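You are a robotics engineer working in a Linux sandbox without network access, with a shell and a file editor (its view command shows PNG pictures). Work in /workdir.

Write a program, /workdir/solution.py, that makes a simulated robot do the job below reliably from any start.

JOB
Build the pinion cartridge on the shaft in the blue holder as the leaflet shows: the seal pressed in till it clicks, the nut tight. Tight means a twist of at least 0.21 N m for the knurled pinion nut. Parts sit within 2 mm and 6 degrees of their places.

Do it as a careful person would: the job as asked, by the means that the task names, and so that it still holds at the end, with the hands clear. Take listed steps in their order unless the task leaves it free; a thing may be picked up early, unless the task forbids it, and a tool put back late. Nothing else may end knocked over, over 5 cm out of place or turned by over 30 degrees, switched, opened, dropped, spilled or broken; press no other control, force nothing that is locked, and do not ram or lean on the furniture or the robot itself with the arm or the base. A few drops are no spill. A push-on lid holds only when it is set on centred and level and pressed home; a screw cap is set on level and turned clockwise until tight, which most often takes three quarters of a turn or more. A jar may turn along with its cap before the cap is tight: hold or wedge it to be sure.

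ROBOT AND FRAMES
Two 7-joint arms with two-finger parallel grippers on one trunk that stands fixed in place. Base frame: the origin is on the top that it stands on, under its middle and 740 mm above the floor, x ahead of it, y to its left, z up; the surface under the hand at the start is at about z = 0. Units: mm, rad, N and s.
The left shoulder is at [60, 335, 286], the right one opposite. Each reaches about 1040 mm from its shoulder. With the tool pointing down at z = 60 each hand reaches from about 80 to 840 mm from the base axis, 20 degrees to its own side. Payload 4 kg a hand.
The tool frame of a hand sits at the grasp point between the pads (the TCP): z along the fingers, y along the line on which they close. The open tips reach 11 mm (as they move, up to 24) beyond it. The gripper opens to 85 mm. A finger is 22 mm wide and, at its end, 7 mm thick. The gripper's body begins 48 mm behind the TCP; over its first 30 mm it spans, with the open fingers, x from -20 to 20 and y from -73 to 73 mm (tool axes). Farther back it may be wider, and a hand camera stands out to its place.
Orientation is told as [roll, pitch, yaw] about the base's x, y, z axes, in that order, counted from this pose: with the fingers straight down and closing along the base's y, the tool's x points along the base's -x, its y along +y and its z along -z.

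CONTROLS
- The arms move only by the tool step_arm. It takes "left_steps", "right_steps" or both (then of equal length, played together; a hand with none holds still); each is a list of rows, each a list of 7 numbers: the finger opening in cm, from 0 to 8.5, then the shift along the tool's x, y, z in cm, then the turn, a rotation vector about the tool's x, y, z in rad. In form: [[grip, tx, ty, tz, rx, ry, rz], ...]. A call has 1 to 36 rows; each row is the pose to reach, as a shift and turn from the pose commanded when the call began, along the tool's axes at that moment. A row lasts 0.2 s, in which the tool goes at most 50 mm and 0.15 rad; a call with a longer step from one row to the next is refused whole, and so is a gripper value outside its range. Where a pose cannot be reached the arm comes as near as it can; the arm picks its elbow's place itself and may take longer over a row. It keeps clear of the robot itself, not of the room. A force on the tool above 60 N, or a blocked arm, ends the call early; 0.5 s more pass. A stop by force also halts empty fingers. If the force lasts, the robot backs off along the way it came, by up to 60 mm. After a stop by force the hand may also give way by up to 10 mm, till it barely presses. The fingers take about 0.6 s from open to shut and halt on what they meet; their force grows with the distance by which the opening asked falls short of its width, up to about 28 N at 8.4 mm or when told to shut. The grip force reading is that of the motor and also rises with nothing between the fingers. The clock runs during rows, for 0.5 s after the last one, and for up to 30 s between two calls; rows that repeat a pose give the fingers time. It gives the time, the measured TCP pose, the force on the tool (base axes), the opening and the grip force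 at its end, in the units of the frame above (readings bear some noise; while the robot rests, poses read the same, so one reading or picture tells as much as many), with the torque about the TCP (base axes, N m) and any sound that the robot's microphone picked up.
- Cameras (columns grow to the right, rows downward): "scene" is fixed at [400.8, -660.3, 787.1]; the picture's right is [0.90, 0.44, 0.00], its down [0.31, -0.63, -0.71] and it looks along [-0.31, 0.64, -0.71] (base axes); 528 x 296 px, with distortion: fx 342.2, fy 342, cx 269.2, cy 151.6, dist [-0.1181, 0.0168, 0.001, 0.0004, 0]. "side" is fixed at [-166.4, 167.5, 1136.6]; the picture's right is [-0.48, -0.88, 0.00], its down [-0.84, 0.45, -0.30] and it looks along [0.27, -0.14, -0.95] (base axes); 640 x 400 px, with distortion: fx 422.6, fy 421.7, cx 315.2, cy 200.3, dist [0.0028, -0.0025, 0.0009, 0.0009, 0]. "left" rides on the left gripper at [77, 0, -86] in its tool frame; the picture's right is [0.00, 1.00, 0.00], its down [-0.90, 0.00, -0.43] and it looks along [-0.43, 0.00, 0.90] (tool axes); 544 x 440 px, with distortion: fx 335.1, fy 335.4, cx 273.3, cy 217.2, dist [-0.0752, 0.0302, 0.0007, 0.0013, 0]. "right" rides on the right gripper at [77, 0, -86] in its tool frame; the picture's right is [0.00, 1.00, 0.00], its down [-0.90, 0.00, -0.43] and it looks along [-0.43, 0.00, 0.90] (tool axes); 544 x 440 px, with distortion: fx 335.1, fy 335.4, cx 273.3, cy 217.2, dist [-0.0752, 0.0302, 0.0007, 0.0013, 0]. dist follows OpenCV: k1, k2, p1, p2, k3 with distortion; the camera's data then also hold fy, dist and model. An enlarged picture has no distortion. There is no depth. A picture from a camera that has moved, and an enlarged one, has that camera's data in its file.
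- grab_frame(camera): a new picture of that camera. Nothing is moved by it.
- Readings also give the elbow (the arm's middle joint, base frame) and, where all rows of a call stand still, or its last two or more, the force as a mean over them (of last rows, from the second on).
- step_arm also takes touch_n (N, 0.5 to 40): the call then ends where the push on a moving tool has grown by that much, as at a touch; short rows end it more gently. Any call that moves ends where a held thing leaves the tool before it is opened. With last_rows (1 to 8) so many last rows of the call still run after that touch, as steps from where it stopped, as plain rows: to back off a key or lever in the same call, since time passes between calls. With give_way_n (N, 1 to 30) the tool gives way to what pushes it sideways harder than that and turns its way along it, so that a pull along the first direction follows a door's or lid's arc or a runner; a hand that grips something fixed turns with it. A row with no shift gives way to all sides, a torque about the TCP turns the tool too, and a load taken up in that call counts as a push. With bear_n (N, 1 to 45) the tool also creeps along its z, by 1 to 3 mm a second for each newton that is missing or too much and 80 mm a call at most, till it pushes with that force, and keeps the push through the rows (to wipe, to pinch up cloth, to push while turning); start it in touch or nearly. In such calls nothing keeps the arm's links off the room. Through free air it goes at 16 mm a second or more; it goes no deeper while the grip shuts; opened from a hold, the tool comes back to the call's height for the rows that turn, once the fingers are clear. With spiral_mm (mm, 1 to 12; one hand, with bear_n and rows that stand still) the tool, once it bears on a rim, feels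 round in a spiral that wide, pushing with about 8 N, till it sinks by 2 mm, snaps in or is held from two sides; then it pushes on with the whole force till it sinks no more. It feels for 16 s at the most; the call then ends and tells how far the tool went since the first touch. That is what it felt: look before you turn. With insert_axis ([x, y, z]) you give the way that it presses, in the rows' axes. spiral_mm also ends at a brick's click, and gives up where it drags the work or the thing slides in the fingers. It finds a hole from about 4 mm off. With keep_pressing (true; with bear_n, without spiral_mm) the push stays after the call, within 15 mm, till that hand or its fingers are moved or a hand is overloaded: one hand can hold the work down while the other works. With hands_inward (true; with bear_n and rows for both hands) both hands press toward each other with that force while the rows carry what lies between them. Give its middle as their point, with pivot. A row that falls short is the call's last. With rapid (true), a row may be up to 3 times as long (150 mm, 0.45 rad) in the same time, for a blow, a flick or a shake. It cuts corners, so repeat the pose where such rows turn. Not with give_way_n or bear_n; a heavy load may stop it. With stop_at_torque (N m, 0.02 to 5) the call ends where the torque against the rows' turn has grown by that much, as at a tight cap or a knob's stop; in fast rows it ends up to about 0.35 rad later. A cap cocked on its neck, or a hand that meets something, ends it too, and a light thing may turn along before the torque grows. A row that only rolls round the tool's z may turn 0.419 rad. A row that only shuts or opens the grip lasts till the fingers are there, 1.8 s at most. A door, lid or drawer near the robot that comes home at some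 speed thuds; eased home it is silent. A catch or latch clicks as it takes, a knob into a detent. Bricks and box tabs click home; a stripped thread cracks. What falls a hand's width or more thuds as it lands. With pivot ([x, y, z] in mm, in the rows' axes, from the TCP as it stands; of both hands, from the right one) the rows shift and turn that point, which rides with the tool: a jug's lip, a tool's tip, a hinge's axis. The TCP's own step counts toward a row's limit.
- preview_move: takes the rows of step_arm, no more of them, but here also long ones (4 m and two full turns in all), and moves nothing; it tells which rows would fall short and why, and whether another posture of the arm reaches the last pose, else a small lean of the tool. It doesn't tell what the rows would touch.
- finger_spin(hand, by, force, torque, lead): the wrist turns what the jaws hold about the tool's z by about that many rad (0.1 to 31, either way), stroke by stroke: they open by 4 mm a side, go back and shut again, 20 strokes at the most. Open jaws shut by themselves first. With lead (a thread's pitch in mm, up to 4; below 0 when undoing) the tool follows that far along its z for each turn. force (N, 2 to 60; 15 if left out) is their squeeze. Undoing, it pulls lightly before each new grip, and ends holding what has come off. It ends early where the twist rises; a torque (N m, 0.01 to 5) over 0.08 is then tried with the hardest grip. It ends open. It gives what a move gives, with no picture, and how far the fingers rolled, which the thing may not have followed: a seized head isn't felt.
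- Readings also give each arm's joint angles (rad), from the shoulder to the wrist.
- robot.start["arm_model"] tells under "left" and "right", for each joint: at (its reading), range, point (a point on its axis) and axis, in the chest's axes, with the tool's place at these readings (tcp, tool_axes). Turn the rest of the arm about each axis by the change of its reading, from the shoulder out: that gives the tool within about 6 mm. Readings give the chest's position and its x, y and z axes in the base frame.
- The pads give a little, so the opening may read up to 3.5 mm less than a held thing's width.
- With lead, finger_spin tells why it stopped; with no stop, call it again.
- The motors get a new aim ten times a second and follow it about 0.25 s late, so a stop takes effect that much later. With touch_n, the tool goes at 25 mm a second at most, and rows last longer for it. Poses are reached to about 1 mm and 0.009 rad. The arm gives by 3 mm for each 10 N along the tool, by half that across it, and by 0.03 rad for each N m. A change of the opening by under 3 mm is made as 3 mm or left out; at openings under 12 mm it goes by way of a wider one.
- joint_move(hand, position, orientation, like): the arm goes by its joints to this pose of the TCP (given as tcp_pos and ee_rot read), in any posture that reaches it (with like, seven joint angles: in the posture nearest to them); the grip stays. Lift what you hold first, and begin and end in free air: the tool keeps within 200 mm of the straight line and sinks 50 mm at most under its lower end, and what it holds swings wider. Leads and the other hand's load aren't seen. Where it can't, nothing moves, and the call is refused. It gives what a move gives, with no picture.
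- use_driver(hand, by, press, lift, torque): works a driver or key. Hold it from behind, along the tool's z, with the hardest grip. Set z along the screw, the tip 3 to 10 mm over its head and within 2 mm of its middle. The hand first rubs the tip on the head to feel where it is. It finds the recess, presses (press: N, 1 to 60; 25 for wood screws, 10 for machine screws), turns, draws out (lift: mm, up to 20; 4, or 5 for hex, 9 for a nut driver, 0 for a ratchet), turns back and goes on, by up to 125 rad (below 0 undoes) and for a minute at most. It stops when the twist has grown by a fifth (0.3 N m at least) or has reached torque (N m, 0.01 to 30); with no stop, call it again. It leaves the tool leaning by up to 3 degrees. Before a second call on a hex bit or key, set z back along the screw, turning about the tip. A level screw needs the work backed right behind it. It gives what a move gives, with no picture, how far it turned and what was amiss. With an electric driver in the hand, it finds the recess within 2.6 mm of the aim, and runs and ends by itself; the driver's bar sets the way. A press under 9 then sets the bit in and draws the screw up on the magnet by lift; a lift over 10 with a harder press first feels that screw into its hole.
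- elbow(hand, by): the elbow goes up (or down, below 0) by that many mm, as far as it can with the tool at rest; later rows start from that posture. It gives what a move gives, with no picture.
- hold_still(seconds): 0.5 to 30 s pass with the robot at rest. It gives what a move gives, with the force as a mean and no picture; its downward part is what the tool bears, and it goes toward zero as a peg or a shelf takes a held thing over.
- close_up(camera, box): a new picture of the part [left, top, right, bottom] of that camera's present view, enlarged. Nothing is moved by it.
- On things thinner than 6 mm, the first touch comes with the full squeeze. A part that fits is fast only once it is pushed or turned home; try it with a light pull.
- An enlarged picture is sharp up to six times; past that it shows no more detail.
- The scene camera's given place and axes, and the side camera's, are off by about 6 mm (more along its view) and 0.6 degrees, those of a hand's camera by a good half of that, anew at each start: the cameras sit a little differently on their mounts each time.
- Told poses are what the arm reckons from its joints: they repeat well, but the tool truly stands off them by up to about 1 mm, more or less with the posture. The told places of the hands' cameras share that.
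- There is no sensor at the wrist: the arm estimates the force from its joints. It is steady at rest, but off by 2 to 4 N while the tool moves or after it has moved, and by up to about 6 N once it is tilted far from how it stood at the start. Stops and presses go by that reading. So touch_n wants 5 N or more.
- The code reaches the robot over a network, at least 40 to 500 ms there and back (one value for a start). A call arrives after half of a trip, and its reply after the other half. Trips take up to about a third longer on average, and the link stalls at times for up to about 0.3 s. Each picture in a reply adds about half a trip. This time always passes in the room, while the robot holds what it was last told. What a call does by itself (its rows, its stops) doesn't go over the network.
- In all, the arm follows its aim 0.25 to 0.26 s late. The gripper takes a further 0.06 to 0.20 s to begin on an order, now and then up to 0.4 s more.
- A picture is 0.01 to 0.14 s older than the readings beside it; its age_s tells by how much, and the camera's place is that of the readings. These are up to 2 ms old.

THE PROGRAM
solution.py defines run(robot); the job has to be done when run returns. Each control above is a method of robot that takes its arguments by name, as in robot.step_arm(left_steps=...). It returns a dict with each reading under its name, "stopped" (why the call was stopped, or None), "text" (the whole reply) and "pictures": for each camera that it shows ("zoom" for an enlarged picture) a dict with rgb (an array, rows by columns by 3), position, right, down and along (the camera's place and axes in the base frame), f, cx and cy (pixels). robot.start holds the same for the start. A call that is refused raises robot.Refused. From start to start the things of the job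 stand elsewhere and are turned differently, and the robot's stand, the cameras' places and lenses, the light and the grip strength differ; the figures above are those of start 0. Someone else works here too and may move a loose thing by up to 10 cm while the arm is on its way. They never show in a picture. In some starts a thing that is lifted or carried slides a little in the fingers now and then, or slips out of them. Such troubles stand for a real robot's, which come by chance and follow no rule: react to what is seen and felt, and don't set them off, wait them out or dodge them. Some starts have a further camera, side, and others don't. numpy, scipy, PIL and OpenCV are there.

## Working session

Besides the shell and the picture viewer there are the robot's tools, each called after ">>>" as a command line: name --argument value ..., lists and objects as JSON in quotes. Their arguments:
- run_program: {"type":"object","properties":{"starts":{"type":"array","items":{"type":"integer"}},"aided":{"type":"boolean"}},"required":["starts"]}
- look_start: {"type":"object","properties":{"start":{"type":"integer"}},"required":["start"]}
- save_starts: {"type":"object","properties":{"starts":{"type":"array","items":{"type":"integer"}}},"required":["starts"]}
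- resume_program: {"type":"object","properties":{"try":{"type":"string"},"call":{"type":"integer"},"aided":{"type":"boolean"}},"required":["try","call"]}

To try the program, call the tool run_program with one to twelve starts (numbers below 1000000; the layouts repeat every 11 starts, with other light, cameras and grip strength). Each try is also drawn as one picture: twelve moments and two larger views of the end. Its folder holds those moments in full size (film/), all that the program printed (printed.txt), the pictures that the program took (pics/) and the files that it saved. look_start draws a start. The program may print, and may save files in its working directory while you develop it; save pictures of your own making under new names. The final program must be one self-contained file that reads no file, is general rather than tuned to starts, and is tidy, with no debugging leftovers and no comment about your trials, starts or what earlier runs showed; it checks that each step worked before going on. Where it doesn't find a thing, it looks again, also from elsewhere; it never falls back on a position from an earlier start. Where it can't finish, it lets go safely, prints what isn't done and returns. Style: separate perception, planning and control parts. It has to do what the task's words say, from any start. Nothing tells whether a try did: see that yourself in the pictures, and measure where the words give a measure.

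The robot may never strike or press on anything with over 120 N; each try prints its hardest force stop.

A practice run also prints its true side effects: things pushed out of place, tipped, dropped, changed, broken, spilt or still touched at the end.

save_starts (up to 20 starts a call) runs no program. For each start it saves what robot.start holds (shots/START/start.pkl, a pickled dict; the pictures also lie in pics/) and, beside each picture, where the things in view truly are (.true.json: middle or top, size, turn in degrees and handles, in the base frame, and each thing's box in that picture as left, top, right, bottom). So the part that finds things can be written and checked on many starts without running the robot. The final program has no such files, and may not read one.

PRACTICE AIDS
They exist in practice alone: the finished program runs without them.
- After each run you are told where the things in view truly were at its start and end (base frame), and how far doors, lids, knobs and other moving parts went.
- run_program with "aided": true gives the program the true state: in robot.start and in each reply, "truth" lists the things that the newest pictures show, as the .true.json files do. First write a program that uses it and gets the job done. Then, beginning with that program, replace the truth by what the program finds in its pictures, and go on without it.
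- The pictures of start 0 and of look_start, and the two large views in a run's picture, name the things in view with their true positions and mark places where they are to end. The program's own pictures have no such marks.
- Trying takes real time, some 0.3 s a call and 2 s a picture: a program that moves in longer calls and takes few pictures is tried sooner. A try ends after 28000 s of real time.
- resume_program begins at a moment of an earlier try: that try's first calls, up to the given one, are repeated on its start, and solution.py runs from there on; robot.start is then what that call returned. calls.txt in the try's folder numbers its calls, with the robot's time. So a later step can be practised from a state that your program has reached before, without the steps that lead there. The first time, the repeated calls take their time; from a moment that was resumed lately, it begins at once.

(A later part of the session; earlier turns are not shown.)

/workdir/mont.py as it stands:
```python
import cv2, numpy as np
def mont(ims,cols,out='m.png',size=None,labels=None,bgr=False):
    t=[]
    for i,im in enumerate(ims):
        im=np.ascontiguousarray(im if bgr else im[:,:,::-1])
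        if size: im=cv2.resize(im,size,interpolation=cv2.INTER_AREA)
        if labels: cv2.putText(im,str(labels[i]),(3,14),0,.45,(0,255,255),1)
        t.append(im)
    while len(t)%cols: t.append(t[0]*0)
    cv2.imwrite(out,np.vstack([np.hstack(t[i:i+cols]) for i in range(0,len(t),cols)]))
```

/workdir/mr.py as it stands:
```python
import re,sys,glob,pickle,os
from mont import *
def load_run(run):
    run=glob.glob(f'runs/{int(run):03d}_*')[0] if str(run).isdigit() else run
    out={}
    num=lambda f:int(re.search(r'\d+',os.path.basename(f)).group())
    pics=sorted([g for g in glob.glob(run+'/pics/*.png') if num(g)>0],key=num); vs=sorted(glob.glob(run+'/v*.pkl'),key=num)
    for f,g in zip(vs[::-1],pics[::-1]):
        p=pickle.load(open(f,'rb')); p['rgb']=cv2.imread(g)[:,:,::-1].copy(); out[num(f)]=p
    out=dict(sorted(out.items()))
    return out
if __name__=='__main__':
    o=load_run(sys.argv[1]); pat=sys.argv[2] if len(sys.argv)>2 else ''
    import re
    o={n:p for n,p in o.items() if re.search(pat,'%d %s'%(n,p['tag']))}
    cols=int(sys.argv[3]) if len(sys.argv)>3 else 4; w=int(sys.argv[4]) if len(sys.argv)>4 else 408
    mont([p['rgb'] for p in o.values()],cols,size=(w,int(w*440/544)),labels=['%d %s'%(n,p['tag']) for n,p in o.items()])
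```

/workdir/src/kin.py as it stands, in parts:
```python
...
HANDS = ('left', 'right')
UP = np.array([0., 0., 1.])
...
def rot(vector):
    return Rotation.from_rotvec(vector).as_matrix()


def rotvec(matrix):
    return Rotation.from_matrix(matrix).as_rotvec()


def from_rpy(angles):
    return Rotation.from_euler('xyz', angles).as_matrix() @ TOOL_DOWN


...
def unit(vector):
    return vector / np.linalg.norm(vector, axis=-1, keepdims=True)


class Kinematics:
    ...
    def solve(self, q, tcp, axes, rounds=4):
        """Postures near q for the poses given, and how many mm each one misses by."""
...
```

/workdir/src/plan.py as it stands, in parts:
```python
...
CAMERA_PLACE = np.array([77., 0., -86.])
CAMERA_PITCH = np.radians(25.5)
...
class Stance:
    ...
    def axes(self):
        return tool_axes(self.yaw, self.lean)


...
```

View /workdir/m.png

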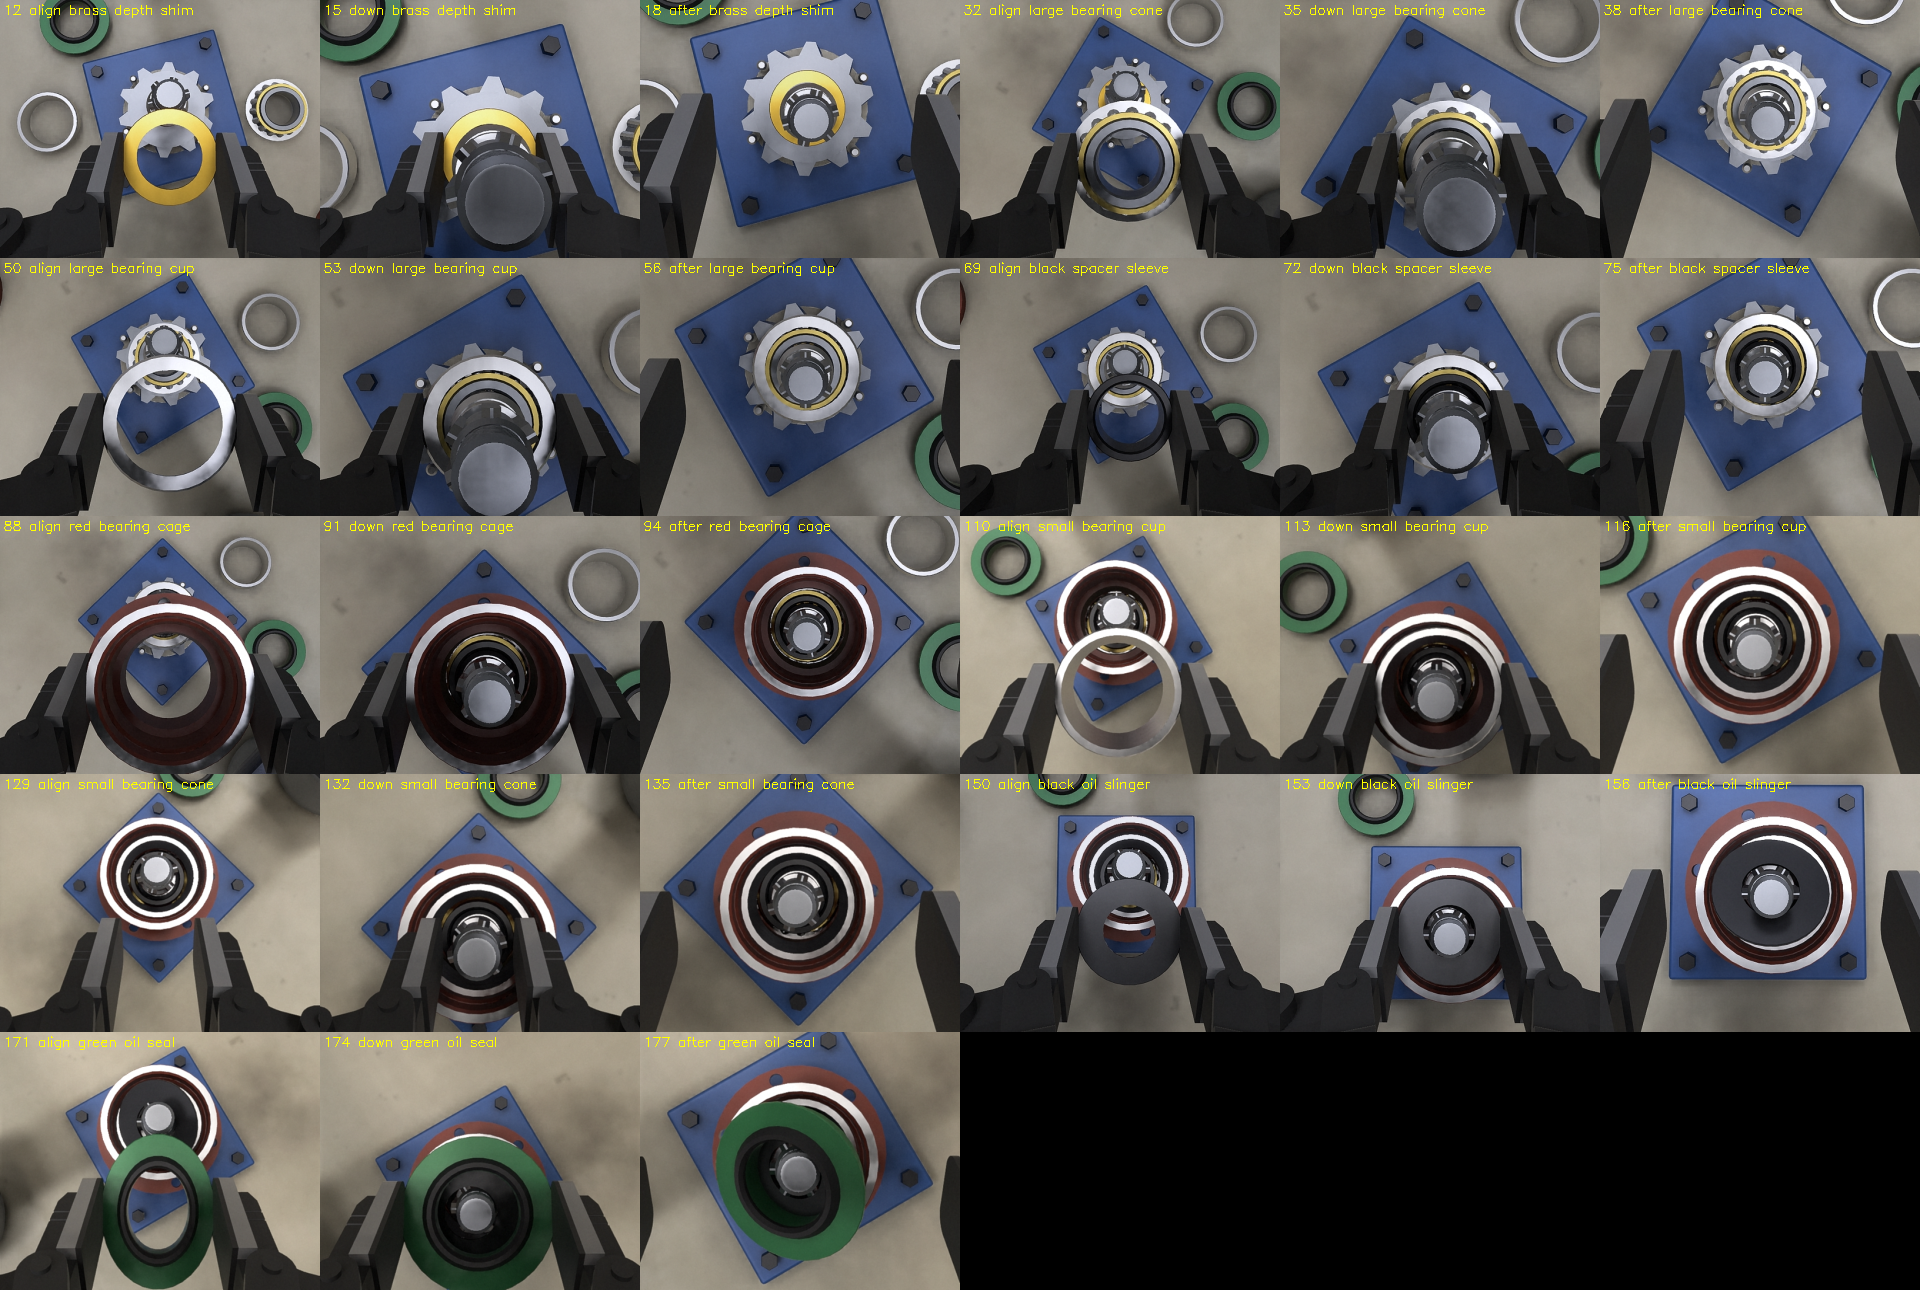

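```bash
cd /workdir && awk '/===== small bearing cone/,/===== black oil/' runs/016_start0/log.txt | cut -c1-170; grep -n "" runs/016_start0/calls.txt | sed -n '1,6p;130,150p' | cut -c1-150
```

```text
===== small bearing cone
plan left 0.418 [45.0, 45.0] [1.16, 0.77, -0.0, 1.57, -0.75, 0.75, 1.75] [0.8, 0.32, 0.0, 2.1, -0.72, 0.85, 2.08] 0.711
   117 step_arm left  t 188.7 [186.9, -34.2, 187.3] [0.003, 0.522, -0.52] F [-1.4, -1.3, -1.5] M [0.38, 0.06, -0.1] w 60.7 0.1 
   118 joint_move left  t 189.8 [187.0, -33.6, 237.7] [0.002, 0.52, -0.52] F [-1.1, -1.8, 0.7] M [0.24, -0.1, -0.16] w 60.7 0.0 
   119 joint_move left  t 193.1 [156.9, -256.4, 101.0] [0.002, 0.52, 0.782] F [-0.6, 0.8, -0.3] M [0.07, -0.02, 0.32] w 60.7 0.1 
   120 grab_frame {'camera': 'left'} hover small bearing cone
   121 step_arm left  t 194.2 [157.2, -256.0, 60.4] [0.002, 0.52, 0.782] F [-1.4, 0.5, -0.2] M [0.15, -0.2, 0.29] w 60.7 0.0 
   122 step_arm left  t 194.9 [156.9, -256.4, 36.9] [0.002, 0.52, 0.782] F [-1.1, 1.4, -0.6] M [0.08, -0.12, 0.25] w 60.7 0.0 
   123 step_arm left {'touch_n': 6.0} t 196.1 [156.3, -256.4, 30.4] [0.002, 0.52, 0.782] F [-2.1, -0.9, 0.8] M [0.45, -0.29, 0.1] w 60.7 0.0 
   124 step_arm left  t 197.5 [156.3, -256.4, 30.5] [0.002, 0.52, 0.791] F [-1.3, -1.7, 1.1] M [0.62, -0.21, 0.01] w 26.6 0.0 
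   125 step_arm left  t 198.7 [156.9, -256.2, 101.3] [0.002, 0.52, 0.789] F [-2.3, 0.4, -0.1] M [0.06, -0.23, 0.28] w 26.6 0.1 
   126 joint_move left  t 200.8 [185.6, -23.9, 231.6] [-0.001, 0.522, 0.782] F [-0.8, 0.6, -0.3] M [0.09, 0.09, 0.23] w 26.6 0.1 
   127 joint_move left  t 202.0 [186.2, -24.0, 180.2] [0.002, 0.522, 0.784] F [-1.0, 0.7, 0.3] M [0.15, -0.07, 0.22] w 26.6 0.0 
   128 step_arm left  t 203.0 [207.2, -2.2, 170.8] [0.0, 0.524, 0.783] F [-1.0, -1.8, -1.6] M [0.39, -0.04, 0.02] w 26.6 0.0 
   129 close_up {'camera': 'left', 'box': [120, 120, 425, 367]} align small bearing cone
truth align small bearing cone [[129.0, -191.0, 8.0], -106.0, 0, [0.0, 15.0]]
   130 step_arm left  t 204.1 [185.5, -24.9, 170.6] [0.0, 0.52, 0.782] F [-1.2, -0.4, -1.1] M [0.09, -0.13, 0.1] w 26.6 0.1 
   131 step_arm left {'touch_n': 6.0} t 207.6 [186.2, -24.0, 121.7] [0.002, 0.522, 0.784] F [-0.6, 0.3, 0.7] M [0.16, -0.12, 0.12] w 26.6 0.1 stopped in row 15 (left hand
foot at 90.864
   132 close_up {'camera': 'left', 'box': [120, 120, 425, 367]} down small bearing cone
truth down small bearing cone [[129.0, -191.0, 8.0], -106.0, 0, [0.0, 15.0]]
   133 step_arm left  t 209.9 [185.5, -24.3, 121.6] [-0.004, 0.527, 0.785] F [-1.9, 0.2, -0.1] M [0.11, -0.16, 0.21] w 64.8 2.7 
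   134 step_arm left  t 211.1 [185.7, -22.9, 190.9] [-0.004, 0.527, 0.785] F [-2.0, -1.5, 0.0] M [0.46, -0.24, 0.05] w 59.2 0.1 
   135 close_up {'camera': 'left', 'box': [170, 190, 375, 356]} after small bearing cone
truth after small bearing cone [[129.0, -191.0, 8.0], -106.0, 0, [0.0, 15.0]]
===== black oil slinger
1:1 1.9 s step_arm
2:2 4.8 s joint_move
3:3 4.9 s grab_frame
4:4 5.9 s step_arm
5:5 6.7 s step_arm
6:6 7.9 s step_arm
130:130 204.1 s step_arm
131:131 207.6 s step_arm
132:132 207.7 s close_up
133:133 209.9 s step_arm
134:134 211.1 s step_arm
135:135 211.2 s close_up
136:136 213.6 s joint_move
137:137 216.9 s joint_move
138:138 218.2 s step_arm
139:139 229.3 s joint_move
140:140 233.6 s joint_move
141:141 233.6 s grab_frame
142:142 234.6 s step_arm
143:143 235.4 s step_arm
144:144 236.6 s step_arm
145:145 238.0 s step_arm
146:146 239.2 s step_arm
147:147 240.2 s joint_move
148:148 242.2 s joint_move
149:149 243.2 s step_arm
150:150 243.2 s close_up
```

```bash
cd /workdir && awk '/===== green/,0' runs/016_start0/log.txt | cut -c1-250; python3 - <<'E'
from mr import *
o=load_run(16)
print([ (t['name'],t['centre']) for t in o[120]['truth']])
mont([o[k]['rgb'] for k in (120,171,174)],3)
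E
```

```text
===== green oil seal
plan left 1.844 [-120.0, -120.0] [1.66, 0.84, 0.0, 1.43, 0.22, 1.35, -2.81] [1.49, 0.63, 0.0, 1.57, 0.29, 1.4, -2.65] 0.962
   157 joint_move right  t 252.0 [262.4, -158.8, 463.6] [0.003, 0.003, 0.061] F [-0.9, -0.5, -0.9] M [0.08, -0.17, -0.18] w 57.0 0.2 
   158 step_arm left  t 253.2 [408.0, 454.9, 321.0] [0.0, 0.0, 1.45] F [0.5, -0.9, 1.0] M [0.07, 0.18, -0.08] w 69.9 0.1 
   159 joint_move left  t 262.3 [243.8, 217.6, 259.5] [-0.775, -0.358, 1.613] F [2.2, 3.1, -0.4] M [-0.36, 0.29, -0.52] w 69.9 0.0 
   160 joint_move left  t 269.6 [86.3, -87.0, 205.0] [-0.005, 0.526, -2.096] F [0.7, 0.6, -0.3] M [-0.11, 0.1, -0.16] w 69.9 0.1 
   161 joint_move left  t 271.1 [85.9, -86.9, 94.6] [0.002, 0.525, -2.091] F [-0.2, 1.4, -0.2] M [-0.3, 0.03, -0.14] w 69.9 0.1 
   162 grab_frame {'camera': 'left'} hover green oil seal
   163 step_arm left  t 272.2 [86.5, -87.0, 54.2] [0.0, 0.527, -2.093] F [-0.6, 0.8, -0.5] M [-0.22, -0.05, -0.06] w 69.9 0.0 
   164 step_arm left  t 272.9 [86.0, -87.5, 30.2] [0.002, 0.525, -2.093] F [-0.5, 1.1, -0.7] M [-0.13, 0.04, -0.05] w 69.9 0.1 
   165 step_arm left {'touch_n': 6.0} t 274.1 [86.6, -87.4, 24.3] [0.002, 0.525, -2.093] F [-1.8, 2.6, 0.9] M [-0.44, -0.02, -0.24] w 69.9 0.1 
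   166 step_arm left  t 275.5 [86.5, -87.8, 24.8] [0.003, 0.525, -2.091] F [1.2, -0.9, 0.5] M [-0.03, 0.09, -0.05] w 40.3 4.7 
   167 step_arm left  t 276.7 [85.9, -87.0, 94.8] [0.002, 0.522, -2.092] F [-0.1, 1.7, -1.9] M [-0.25, 0.06, -0.25] w 40.0 3.8 
   168 joint_move left  t 277.8 [86.1, -87.5, 144.8] [0.002, 0.524, -2.093] F [0.1, 1.9, -0.9] M [-0.44, -0.02, -0.22] w 40.0 4.2 
   169 joint_move left  t 279.2 [176.4, -36.0, 174.9] [0.0, 0.524, -2.093] F [-0.8, 1.7, -1.7] M [-0.19, -0.04, -0.26] w 40.0 4.5 
   170 step_arm left  t 280.2 [157.8, -68.1, 164.3] [0.002, 0.525, -2.093] F [-0.9, 2.4, -1.3] M [-0.3, -0.02, -0.32] w 40.0 4.8 
   171 close_up {'camera': 'left', 'box': [120, 120, 425, 367]} align green oil seal
truth align green oil seal [[161.0, -62.0, 146.0], -75.0, 0, [139.0, 152.0]]
   172 step_arm left  t 281.3 [176.3, -36.3, 164.5] [0.002, 0.524, -2.093] F [1.5, 1.0, -2.8] M [-0.05, 0.18, -0.13] w 40.0 4.9 
   173 step_arm left {'touch_n': 6.0} t 283.4 [177.0, -35.9, 143.1] [0.002, 0.524, -2.093] F [-0.2, 0.6, -0.4] M [-0.11, 0.17, -0.25] w 53.6 27.7 stopped in row 7 (left hand): the force on the tool changed by as much as was asked; the commanded pose 
foot at 118.453
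   174 close_up {'camera': 'left', 'box': [120, 120, 425, 367]} down green oil seal
truth down green oil seal [[180.0, -31.0, 126.0], -75.0, 4, [117.0, 135.0]]
   175 step_arm left  t 284.8 [177.0, -36.0, 143.3] [0.002, 0.524, -2.091] F [-0.4, 0.5, -0.2] M [-0.12, 0.19, -0.26] w 69.9 0.1 
   176 step_arm left  t 285.8 [175.8, -35.9, 185.4] [0.002, 0.522, -2.091] F [-1.0, 1.8, -0.6] M [-0.36, -0.07, -0.39] w 69.9 0.0 
   177 close_up {'camera': 'left', 'box': [170, 190, 375, 356]} after green oil seal
truth after green oil seal [[175.0, -32.0, 119.0], -79.0, 31, [97.0, 142.0]]
[('brass depth shim', [179.0, -31.0, 39.0]), ('large bearing cone', [180.0, -31.0, 47.0]), ('large bearing cup', [179.0, -31.0, 49.0]), ('black spacer sleeve', [180.0, -31.0, 66.0]), ('red bearing cage', [179.0, -32.0, 74.0]), ('small bearing cup', [179.0, -31.0, 84.0]), ('small bearing cone', [151.0, -262.0, 8.0]), ('black oil slinger', [45.0, 176.0, 16.0]), ('splined drive flange', [255.0, -227.0, 13.0]), ('pinion washer', [33.0, 119.0, 17.0]), ('green oil seal', [90.0, -81.0, 6.0]), ('knurled pinion nut', [158.0, -329.0, 8.0]), ('pinion shaft', [180.0, -31.0, 70.0]), ('pinion leaflet', [514.0, -67.0, 133.0])]Traceback (most recent call last):
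  File "<stdin>", line 4, in <module>
  File "/workdir/mont.py", line 10, in mont
    cv2.imwrite(out,np.vstack([np.hstack(t[i:i+cols]) for i in range(0,len(t),cols)]))
                               ~~~~~~~~~^^^^^^^^^^^^^
    return _nx.concatenate(arrs, 1, dtype=dtype, casting=casting)
           ~~~~~~~~~~~~~~~^^^^^^^^^^^^^^^^^^^^^^^^^^^^^^^^^^^^^^^
ValueError: all the input array dimensions except for the concatenation axis must match exactly, but along dimension 0, the array at index 0 has size 440 and the array at index 1 has size 442
```

View /workdir/m.png

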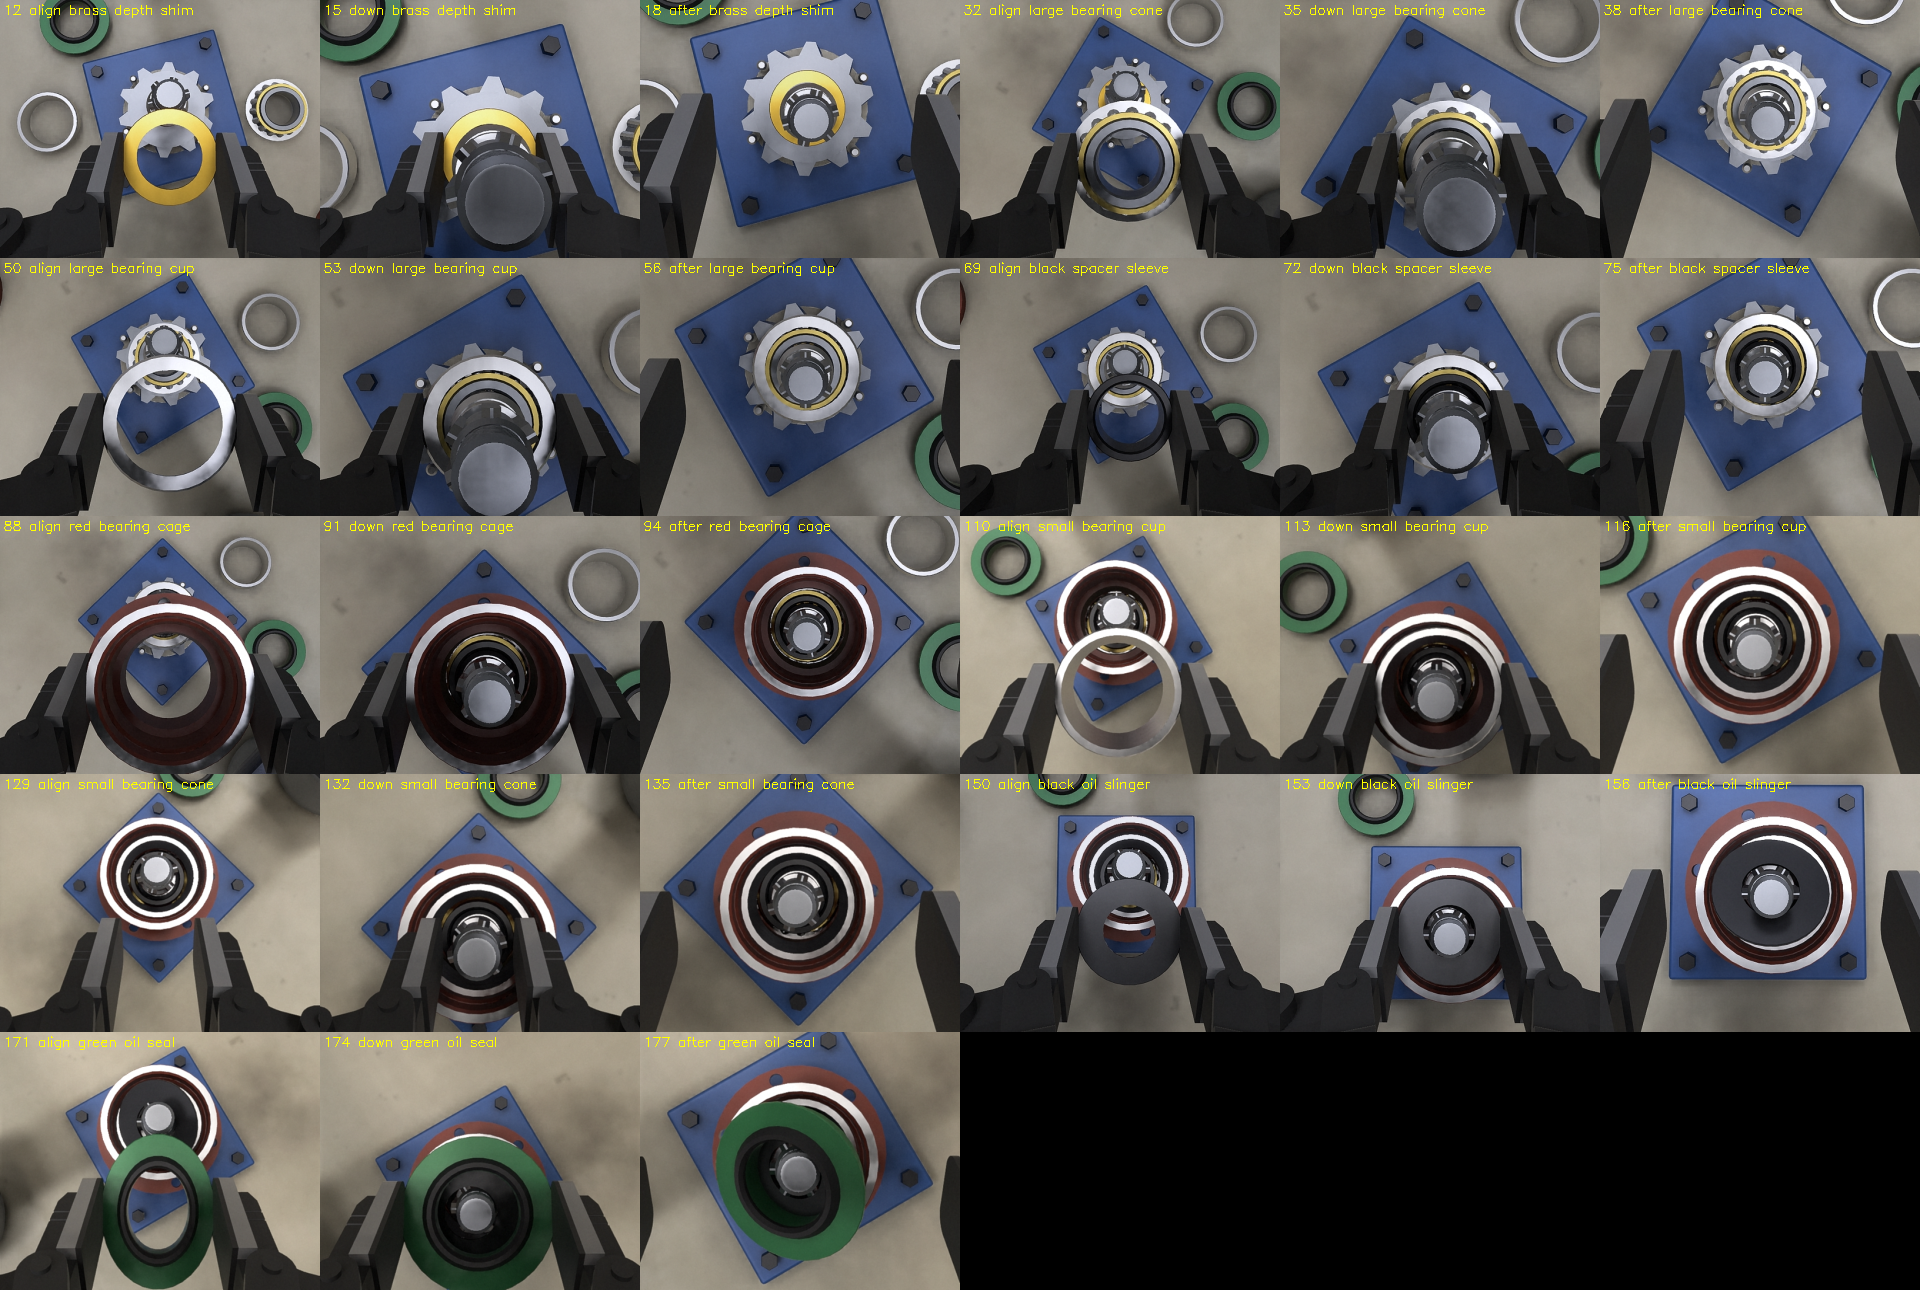

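```bash
cd /workdir && python3 - <<'E'
from mr import *
import sys; sys.path.insert(0,'src')
from kin import *
o=load_run(16)
for n in (3,12,18,110,120):
    p=o[n]; h=p['camera']; R=from_rpy(p['reading'][h+'_ee_rot']); t=np.array(p['reading'][h+'_tcp_pos'])
    print(n,h,{k:v for k,v in p.items() if k not in('rgb','truth','reading')})
    print((R.T@(p['position']-t)).round(2),(R.T@np.array([p['right'],p['down'],p['along']]).T).round(4).tolist())
E
```

```text
3 right {'position': array([ 43. , 243.7, 217. ]), 'right': array([ 0.4367,  0.8996, -0.004 ]), 'down': array([ 0.8969, -0.4357, -0.0762]), 'along': array([-0.0702,  0.0296, -0.9971]), 'f': 335.1, 'cx': 273.3, 'cy': 217.2, 'fy': 335.4, 'dist': array([-0.0752,  0.0302,  0.0007,  0.0013,  0.    ]), 'model': 'radial', 'age_s': 0.052, 'tag': 'hover brass depth shim', 'camera': 'right'}
[ 77.44   0.11 -85.93] [[-0.0002, -0.9023, -0.4312], [1.0, 0.0009, -0.0024], [0.0025, -0.4311, 0.9022]]
12 right {'position': array([192.2, -33.2, 271.7]), 'right': array([ 0.2584,  0.966 , -0.0024]), 'down': array([ 0.9626, -0.2577, -0.0834]), 'along': array([-0.0812,  0.0193, -0.9966]), 'f': 582.1, 'cx': 274.1, 'cy': 173.4, 'age_s': 0.023, 'tag': 'align brass depth shim', 'camera': 'right'}
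[ 77.21   0.13 -85.64] [[-0.0007, -0.9024, -0.4309], [1.0, 0.0004, -0.0024], [0.0024, -0.4309, 0.9025]]
18 right {'position': array([165.4, -26.4, 292.6]), 'right': array([ 0.2593,  0.9658, -0.0016]), 'down': array([ 0.9627, -0.2587, -0.0801]), 'along': array([-0.0777,  0.0193, -0.9968]), 'f': 873.4, 'cx': 274.5, 'cy': 72.4, 'age_s': 0.049, 'tag': 'after brass depth shim', 'camera': 'right'}
[ 7.735e+01 -4.000e-02 -8.547e+01] [[0.0007, -0.9032, -0.4294], [1.0, 0.0019, -0.0025], [0.0032, -0.4294, 0.9031]]
110 left {'position': array([195. , -39.4, 280.7]), 'right': array([0.4972, 0.8676, 0.001 ]), 'down': array([ 0.8651, -0.4957, -0.0764]), 'along': array([-0.0657,  0.0389, -0.9971]), 'f': 582.1, 'cx': 274.1, 'cy': 173.4, 'age_s': 0.028, 'tag': 'align small bearing cup', 'camera': 'left'}
[ 75.39  -0.26 -87.11] [[-0.0016, -0.9024, -0.431], [1.0, -0.001, -0.0014], [0.0009, -0.4309, 0.9024]]
120 left {'position': array([ 141.2, -274.1,  214. ]), 'right': array([-0.7044,  0.7098,  0.0009]), 'down': array([ 0.7076,  0.7023, -0.0774]), 'along': array([-0.0556, -0.0539, -0.997 ]), 'f': 335.1, 'cx': 273.3, 'cy': 217.2, 'fy': 335.4, 'dist': array([-0.0752,  0.0302,  0.0007,  0.0013,  0.    ]), 'model': 'radial', 'age_s': 0.02, 'tag': 'hover small bearing cone', 'camera': 'left'}
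[ 76.64  -1.32 -86.33] [[0.0001, -0.9036, -0.4282], [1.0, 0.0005, -0.0009], [0.001, -0.4282, 0.9037]]
```

```bash
cd /workdir && python3 - <<'E'
from mr import *
import sys; sys.path.insert(0,'src')
from kin import *
o=load_run(16)
for n,p in o.items():
    h=p['camera']; R=from_rpy(p['reading'][h+'_ee_rot']); t=np.array(p['reading'][h+'_tcp_pos'])
    M=R.T@np.array([p['right'],p['down'],p['along']]).T
    M0=rot([0,-np.radians(25.5),0])@np.array([[0,-1,0],[1,0,0],[0,0,1.]])
    print(n,h[0],p['tag'][:5],(R.T@(p['position']-t)-[77,0,-86.2]).round(1),(1000*rotvec(M@M0.T)).round(0),end=' | ' if n%2 else '\n')
E
```

```text
3 r hover [0.4 0.1 0.3] [ 3. -1.  0.] | 12 r align [0.2 0.1 0.6] [ 2. -0.  1.]
15 r down  [ 0.2 -0.1  0.6] [2. 1. 0.] | 18 r after [ 0.3 -0.   0.7] [ 3.  1. -1.]
23 r hover [-0.4  0.6 -0.3] [-1.  0. -0.] | 32 r align [-0.6  0.6 -0. ] [-0.  0. -2.]
35 r down  [-0.5  0.6 -0.1] [-1.  0. -1.] | 38 r after [-0.8  0.4  0. ] [-1.  2. -2.]
41 r hover [-0.8 -0.1 -0.3] [ 1.  0. -1.] | 50 r align [-0.3  0.1 -0.1] [-0. -0. -3.]
53 r down  [-0.8 -0.1 -0.1] [-1.  0. -2.] | 56 r after [-0.9 -0.3 -0. ] [-4.  2. -0.]
60 r hover [-0.4 -0.5 -0.2] [-1. -2. -2.]
69 r align [-0.2  0.2  0.2] [-3. -2. -1.] | 72 r down  [-0.8  0.1 -0.3] [-2.  0. -1.]
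75 r after [-0.6  0.  -0.1] [-2.  2. -2.] | 79 r hover [-0.3  0.2 -0.3] [-1. -1. -1.] | 88 r align [-0.5 -0.1 -0.5] [-2. -1. -1.]
91 r down  [-0.6  0.4 -0.2] [-1.  1. -3.] | 94 r after [-0.6 -0.  -0.5] [-3.  1. -1.]
101 l hover [-1.4  0.3 -1. ] [ 1. -0.  1.] | 110 l align [-1.6 -0.3 -0.9] [ 1. -0.  2.]
113 l down  [-1.5 -0.1 -0.7] [ 3. -1.  0.] | 116 l after [-1.8 -0.1 -0.6] [2. 1. 0.]
120 l hover [-0.4 -1.3 -0.1] [ 1.  3. -0.]
129 l align [-0.3 -1.8 -0.1] [ 1.  0. -1.] | 132 l down  [-0.2 -1.6 -0.3] [1. 2. 1.]
135 l after [-0.3 -2.1 -0.1] [ 1.  3. -0.] | 141 r hover [0.3 0.  0.6] [2. 0. 1.] | 150 r align [0.5 0.1 0.4] [ 2. -1. -0.]
153 r down  [0.6 0.  0.2] [2. 2. 1.] | 156 r after [ 0.2 -0.2  0.4] [1. 1. 1.]
162 l hover [ 0.   1.7 -0.2] [ 0. -2.  0.]
171 l align [-0.1  1.5 -0.2] [ 1. -1. -1.] | 174 l down  [-0.3  1.9 -0.3] [ 2. -2. -2.]
177 l after [-0.2  2.   0. ] [ 0. -1.  0.] | 
```

```bash
cd /workdir && cat > src/vision.py <<'E'
import cv2
from plan import *

CAMERA_AXES = rot([0, -CAMERA_PITCH, 0]) @ np.array([[0., -1., 0.], [1., 0., 0.], [0., 0., 1.]])


def camera_pose(tcp, axes, mount):
    """Place and axes (right, down, along) of a hand's camera; mount holds its small shift and turn in the tool."""
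    return tcp + axes @ (CAMERA_PLACE + mount[:3]), axes @ rot(mount[3:]) @ CAMERA_AXES


def circle(count):
    angles = (np.arange(count) + 0.5) * 2 * np.pi / count
    return np.stack([np.cos(angles), np.sin(angles), np.zeros(count)], 1)


def tilted(tilt):
    return rot([tilt[0], tilt[1], 0])


@dataclass
class Sighting:
    """A turned part as fitted to a picture: the middle of its foot, its tilt and how well its edges match."""
    foot: np.ndarray
    tilt: np.ndarray
    match: float
    ring_match: np.ndarray


class View:
    """A picture together with the pose of its camera in the base frame."""

    def __init__(self, picture, pose=None):
        self.lens = {key: picture.get(key) for key in ('f', 'fy', 'cx', 'cy', 'dist')}
        self.eye, self.axes = pose or (np.array(picture['position'], float),
                                       np.column_stack([picture[key] for key in ('right', 'down', 'along')]))
        self.rgb = np.asarray(picture['rgb'], np.float32)
        # The square root evens out the contrast of dark and bright parts.
        self.tone = np.sqrt((self.rgb + 6) / (np.percentile(self.rgb, 75) + 6)).astype(np.float32)

    def project(self, points):
        x, y, z = np.moveaxis((points - self.eye) @ self.axes, -1, 0)
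        z = np.maximum(z, 0.4 * np.hypot(x, y) + 1e-6)
        x, y, lens = x / z, y / z, self.lens
        if lens['dist'] is not None:
            k1, k2, p1, p2, k3 = lens['dist']
            rr = x * x + y * y
            radial = 1 + rr * (k1 + rr * (k2 + rr * k3))
            x, y = (x * radial + 2 * p1 * x * y + p2 * (rr + 2 * x * x),
                    y * radial + p1 * (rr + 2 * y * y) + 2 * p2 * x * y)
        return np.stack([lens['f'] * x + lens['cx'], (lens['fy'] or lens['f']) * y + lens['cy']], -1)

    def inside(self, pixels, border=2):
        return ((pixels >= border) & (pixels < np.array(self.rgb.shape[1::-1]) - 1 - border)).all(-1)

    def scale(self, point):
        """Pixels to the mm at this point."""
        return self.lens['f'] / max((point - self.eye) @ self.axes[:, 2], 1.0)

    @staticmethod
    def sample(image, pixels):
        pixels = pixels.astype(np.float32)
        flat = pixels.reshape(-1, pixels.shape[-2], 2)
        values = cv2.remap(image, flat, None, cv2.INTER_LINEAR, borderMode=cv2.BORDER_REPLICATE)
        return values.reshape(pixels.shape[:-1] + image.shape[2:])

    def plan(self, middle, half, pitch, image):
        """The picture laid onto a level square about middle; rows run along y, columns along x."""
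        steps = np.arange(-round(half / pitch), round(half / pitch) + 1) * pitch
        pixels = self.project(middle + np.stack([*np.meshgrid(steps, steps), np.zeros((len(steps),) * 2)], -1))
        blur = 0.45 * max(self.scale(middle) * pitch, 1.2)
        return self.sample(cv2.GaussianBlur(image, (0, 0), blur), pixels), self.inside(pixels), steps


class RingSearch:
    """Scores every place on a level square by how well a part's circular edges fit the picture there."""

    def __init__(self, view, middle, half, pitch):
        self.view, self.middle, self.pitch, self.cache = view, middle, pitch, {}
        plan, seen, self.steps = view.plan(middle, half, pitch, view.tone)
        gx, gy = (cv2.Sobel(plan, cv2.CV_32F, dx, 1 - dx) / 8 for dx in (1, 0))
        xx, yy, xy = (gx * gx).mean(2), (gy * gy).mean(2), (gx * gy).mean(2)
        weight = cv2.erode(seen.astype(np.float32), None) / (xx + yy + 0.02 ** 2)
        self.fields = (xx - yy) * weight, 2 * xy * weight

    def ring(self, radius):
        key = round(radius / self.pitch, 1)
        if key not in self.cache:
            y, x = np.mgrid[(slice(-int(key) - 2, int(key) + 3),) * 2]
            band = np.maximum(1 - np.abs(np.hypot(x, y) - key), 0)
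            angle = 2 * np.arctan2(y, x)
            self.cache[key] = sum(
                cv2.filter2D(field, -1, (wave * band / band.sum()).astype(np.float32), borderType=cv2.BORDER_CONSTANT)
                for field, wave in zip(self.fields, (np.cos(angle), np.sin(angle))))
        return self.cache[key]

    def score(self, rings, height):
        """The score map for a part whose foot stands at this height."""
        eye, total = self.view.eye, 0
        nadir = (eye[:2] - self.middle[:2] - self.steps[0]) / self.pitch
        for radius, z in rings:
            grow = (eye[2] - self.middle[2]) / max(eye[2] - height - z, 20)
            warp = np.column_stack([grow * np.eye(2), nadir * (1 - grow)])
            total = total + cv2.warpAffine(self.ring(radius * grow), warp, self.fields[0].shape,
                                           flags=cv2.INTER_LINEAR | cv2.WARP_INVERSE_MAP)
        return total / len(rings)

    def peaks(self, rings, height, count=1, within=np.inf):
        """The best places for the part's foot, each with its score."""
        score = self.score(rings, height)
        near = np.hypot(*np.meshgrid(self.steps, self.steps)) <= within
        rows, columns = np.nonzero((score >= cv2.dilate(score * near, np.ones((7, 7)))) & near)
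        return [(score[rows[i], columns[i]], np.array([self.middle[0] + self.steps[columns[i]],
                                                       self.middle[1] + self.steps[rows[i]], height]))
                for i in np.argsort(-score[rows, columns])[:count]]


def fit_rings(view, rings, foot, tilt=(0, 0), rise=2.0, sway=0.001):
    """Refine a part's pose on its circular edges; rise (mm) and sway (rad) tell how far height and tilt are in doubt."""
    rings = np.asarray(rings, float)
    shape = rings[:, :1, None] * circle(72) + rings[:, 1:, None] * UP
    pivot = rings[:, 1].mean() * UP
    scale = view.scale(foot + pivot)
    image = cv2.GaussianBlur(view.tone, (0, 0), 0.7 if scale < 3 else 1.0)
    first = np.array([*(foot + tilted(tilt) @ pivot), *tilt], float)
    state, prior = first.copy(), np.diag(1 / np.array([50, 50, rise, sway, sway]) ** 2)
    snug = max(0.2 * scale, 0.6)

    def pixels_at(s):
        return view.project((shape - pivot) @ tilted(s[3:]).T + s[:3])
    for window in snug * np.array([3.5, 2.5, 2, 1.5, 1.2, 1.2]):
        pixels = pixels_at(state)
        along = unit(np.roll(pixels, -1, 1) - np.roll(pixels, 1, 1) + 1e-9)
        normal = along[..., ::-1] * [1, -1]
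        offsets = np.arange(-np.ceil(4 * window) - 2, np.ceil(4 * window) + 3) / 2
        lines = pixels[..., None, :] + offsets[:, None] * normal[..., None, :]
        sides = [view.sample(image, lines + side * along[..., None, :]) for side in (-1, 0, 1)]
        profile = sum(sides) / 3
        across = np.sqrt(((profile[..., 2:, :] - profile[..., :-2, :]) ** 2).mean(-1))
        skew = np.sqrt(((sides[2] - sides[0])[..., 1:-1, :] ** 2).mean(-1)) / 2
        before, here, after = across[..., :-2], across[..., 1:-1], across[..., 2:]
        crest = (here >= before) & (here > after) & (skew[..., 1:-1] < 0.5 * here)
        shift = offsets[2:-2] + 0.25 * (before - after) / np.minimum(before - 2 * here + after, -1e-9)
        merit = crest * here ** 2 / (here ** 2 + 0.012 ** 2) * view.inside(pixels)[..., None]
        best = (merit * np.sqrt(here) / (1 + (shift / window) ** 4)).argmax(-1)[..., None]
        miss, merit = (np.take_along_axis(a, best, -1)[..., 0] for a in (shift, merit))
        miss = np.where(merit > 0, miss, 0)
        steps = np.diag([0.1, 0.1, 0.1, 0.002, 0.002])
        jac = np.stack([((pixels_at(state + s) - pixels) * normal).sum(-1).ravel() / s.sum() for s in steps], 1)
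        weight = (merit / (1 + (miss / window) ** 2) ** 2).ravel() / (3 * snug ** 2)
        state += np.linalg.solve(jac.T * weight @ jac + prior, jac.T @ (weight * miss.ravel()) + prior @ (first - state))
    match = (merit * (np.abs(miss) < 1.5 * snug)).mean(1)
    return Sighting(state[:3] - tilted(state[3:]) @ pivot, state[3:], match.mean(), match)


def locate(view, rings, near, within, heights=(0,), **doubt):
    """The best fit of a part whose foot is within this distance of near, at one of these heights above it."""
    rings = np.asarray(rings, float)
    middle = near + rings[:, 1].max() * UP
    pitch = max(1 / view.scale(middle), 0.35, within / 150)
    search = RingSearch(view, middle, within + 1.2 * rings[:, 0].max() + 0.5 * np.ptp(rings[:, 1]) + 3, pitch)
    peaks = [peak for height in heights for peak in search.peaks(rings, near[2] + height, 2, within + np.ptp(heights))]
    peaks.sort(key=lambda peak: -peak[0])
    fits = [fit_rings(view, rings, foot, **doubt) for _, foot in peaks[:3]]
    return max(fits, key=lambda fit: fit.match, default=Sighting(near, np.zeros(2), 0.0, np.zeros(len(rings))))
E
cat > vt.py <<'E'
import sys; sys.path.insert(0,'/workdir/src')
from mr import *; from vision import *
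def view_of(p,mount=np.zeros(6)):
    h=p['camera']
    if h not in HANDS: return View(p)
    return View(p,camera_pose(np.array(p['reading'][h+'_tcp_pos']),from_rpy(p['reading'][h+'_ee_rot']),mount))
def draw(im,v,rings,s,col=(255,0,255)):
    for r,z in rings:
        uv=v.project((r*circle(36)+z*UP)@tilted(s.tilt).T+s.foot)
        for u in uv: cv2.circle(im,(int(round(u[0]*8)),int(round(u[1]*8))),4,col,-1,cv2.LINE_AA,3)
E
cat > t8.py <<'E'
from vt import *; import time
o=load_run(16); TIP=[(5.6,0),(6.8,-1)]
ims=[]
for n,p in o.items():
    if p['tag'][:5] in('align','after'):
        v=view_of(p); t=time.time(); s=locate(v,TIP,np.array([180,-30,132.]),8,(-4,0,4),rise=10)
        print(n,p['camera'],p['tag'],s.foot.round(2),s.ring_match.round(2),round(time.time()-t,2))
        im=p['rgb'].copy(); draw(im,v,TIP,s); u=v.project(s.foot).astype(int); ims.append(cv2.resize(im[max(u[1]-60,0):u[1]+60,u[0]-60:u[0]+60],(300,300),interpolation=cv2.INTER_CUBIC))
mont(ims,6)
E
python3 t8.py
```

```text
12 right align brass depth shim [178.63 -26.18 126.72] [1.   0.49] 0.07
18 right after brass depth shim [178.59 -26.62 127.21] [0.99 0.67] 0.05
32 right align large bearing cone [179.14 -32.88 126.95] [0.99 0.47] 0.05
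38 right after large bearing cone [178.67 -32.53 127.68] [0.99 0.59] 0.05
50 right align large bearing cup [180.22 -32.34 127.14] [0.99 0.5 ] 0.05
56 right after large bearing cup [180.59 -32.37 127.96] [0.99 0.57] 0.05
69 right align black spacer sleeve [180.46 -32.09 127.08] [0.99 0.35] 0.05
75 right after black spacer sleeve [180.57 -32.26 128.13] [0.99 0.6 ] 0.05
88 right align red bearing cage [170.39 -23.32 126.6 ] [0.31 0.29] 0.05
94 right after red bearing cage [180.   -32.68 128.39] [0.99 0.63] 0.05
110 left align small bearing cup [180.42 -32.94 135.23] [0.99 0.41] 0.04
116 left after small bearing cup [180.5  -32.95 135.01] [0.99 0.66] 0.04
129 left align small bearing cone [181.83 -30.45 135.54] [0.99 0.49] 0.03
135 left after small bearing cone [182.05 -29.85 135.31] [0.99 0.71] 0.04
150 right align black oil slinger [177.47 -26.87 126.63] [1.   0.54] 0.03
156 right after black oil slinger [177.68 -26.76 127.97] [0.99 0.95] 0.04
171 left align green oil seal [177.52 -31.39 135.45] [0.99 0.63] 0.03
177 left after green oil seal [177.43 -31.2  135.85] [0.98 0.69] 0.04
```

```bash
cd /workdir && cat > t9.py <<'E'
from vt import *; import time
from scipy.optimize import least_squares
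o=load_run(16); TIP=[(5.6,0)]
def told(p,m):
    A=np.column_stack([p['right'],p['down'],p['along']]); T=A@CAMERA_AXES.T
    return camera_pose(p['position']-T@CAMERA_PLACE,T,m)
if __name__=='__main__':
  for hand in HANDS:
    obs=[]
    for n,p in o.items():
        if p['tag'][:5] in('align','after','down ') and p['camera']==hand and n<170:
            v=View(p); s=locate(v,TIP,np.array([180,-30,132.]),8,(-4,0,4),rise=10)
            if s.match>.8: obs.append((p,v.axes.T@(s.foot-v.eye)))
    def res(x):
        out=[]
        for p,c in obs:
            e,A=told(p,x[:6]); d=A.T@(x[6:9]-e)-c*x[9]; out+=list(d/[.4,.4,.3])
        return np.r_[out,x[:3]/4,x[3:6]/.007,(x[8]-132)/.3]
    r=least_squares(res,[0]*6+[180,-30,132,1]); print(hand,len(obs),r.x.round(4).tolist(),'r',5.6*r.x[9],r.fun[:-7].reshape(-1,3).std(0))
E
python3 t9.py
```

```text
left 6 [0.6549, 1.1431, 3.4814, -0.0029, -0.0021, -0.0001, 180.8653, -31.869, 132.0144, 1.0027] r 5.615257819302636 [0.15552366 0.41446621 0.8881156 ]
right 17 [0.4689, -2.3893, -5.6873, 0.0007, 0.0021, -0.0017, 179.1026, -29.2896, 131.9722, 0.9993] r 5.596114271259131 [0.57631465 0.72223461 0.94011394]
```

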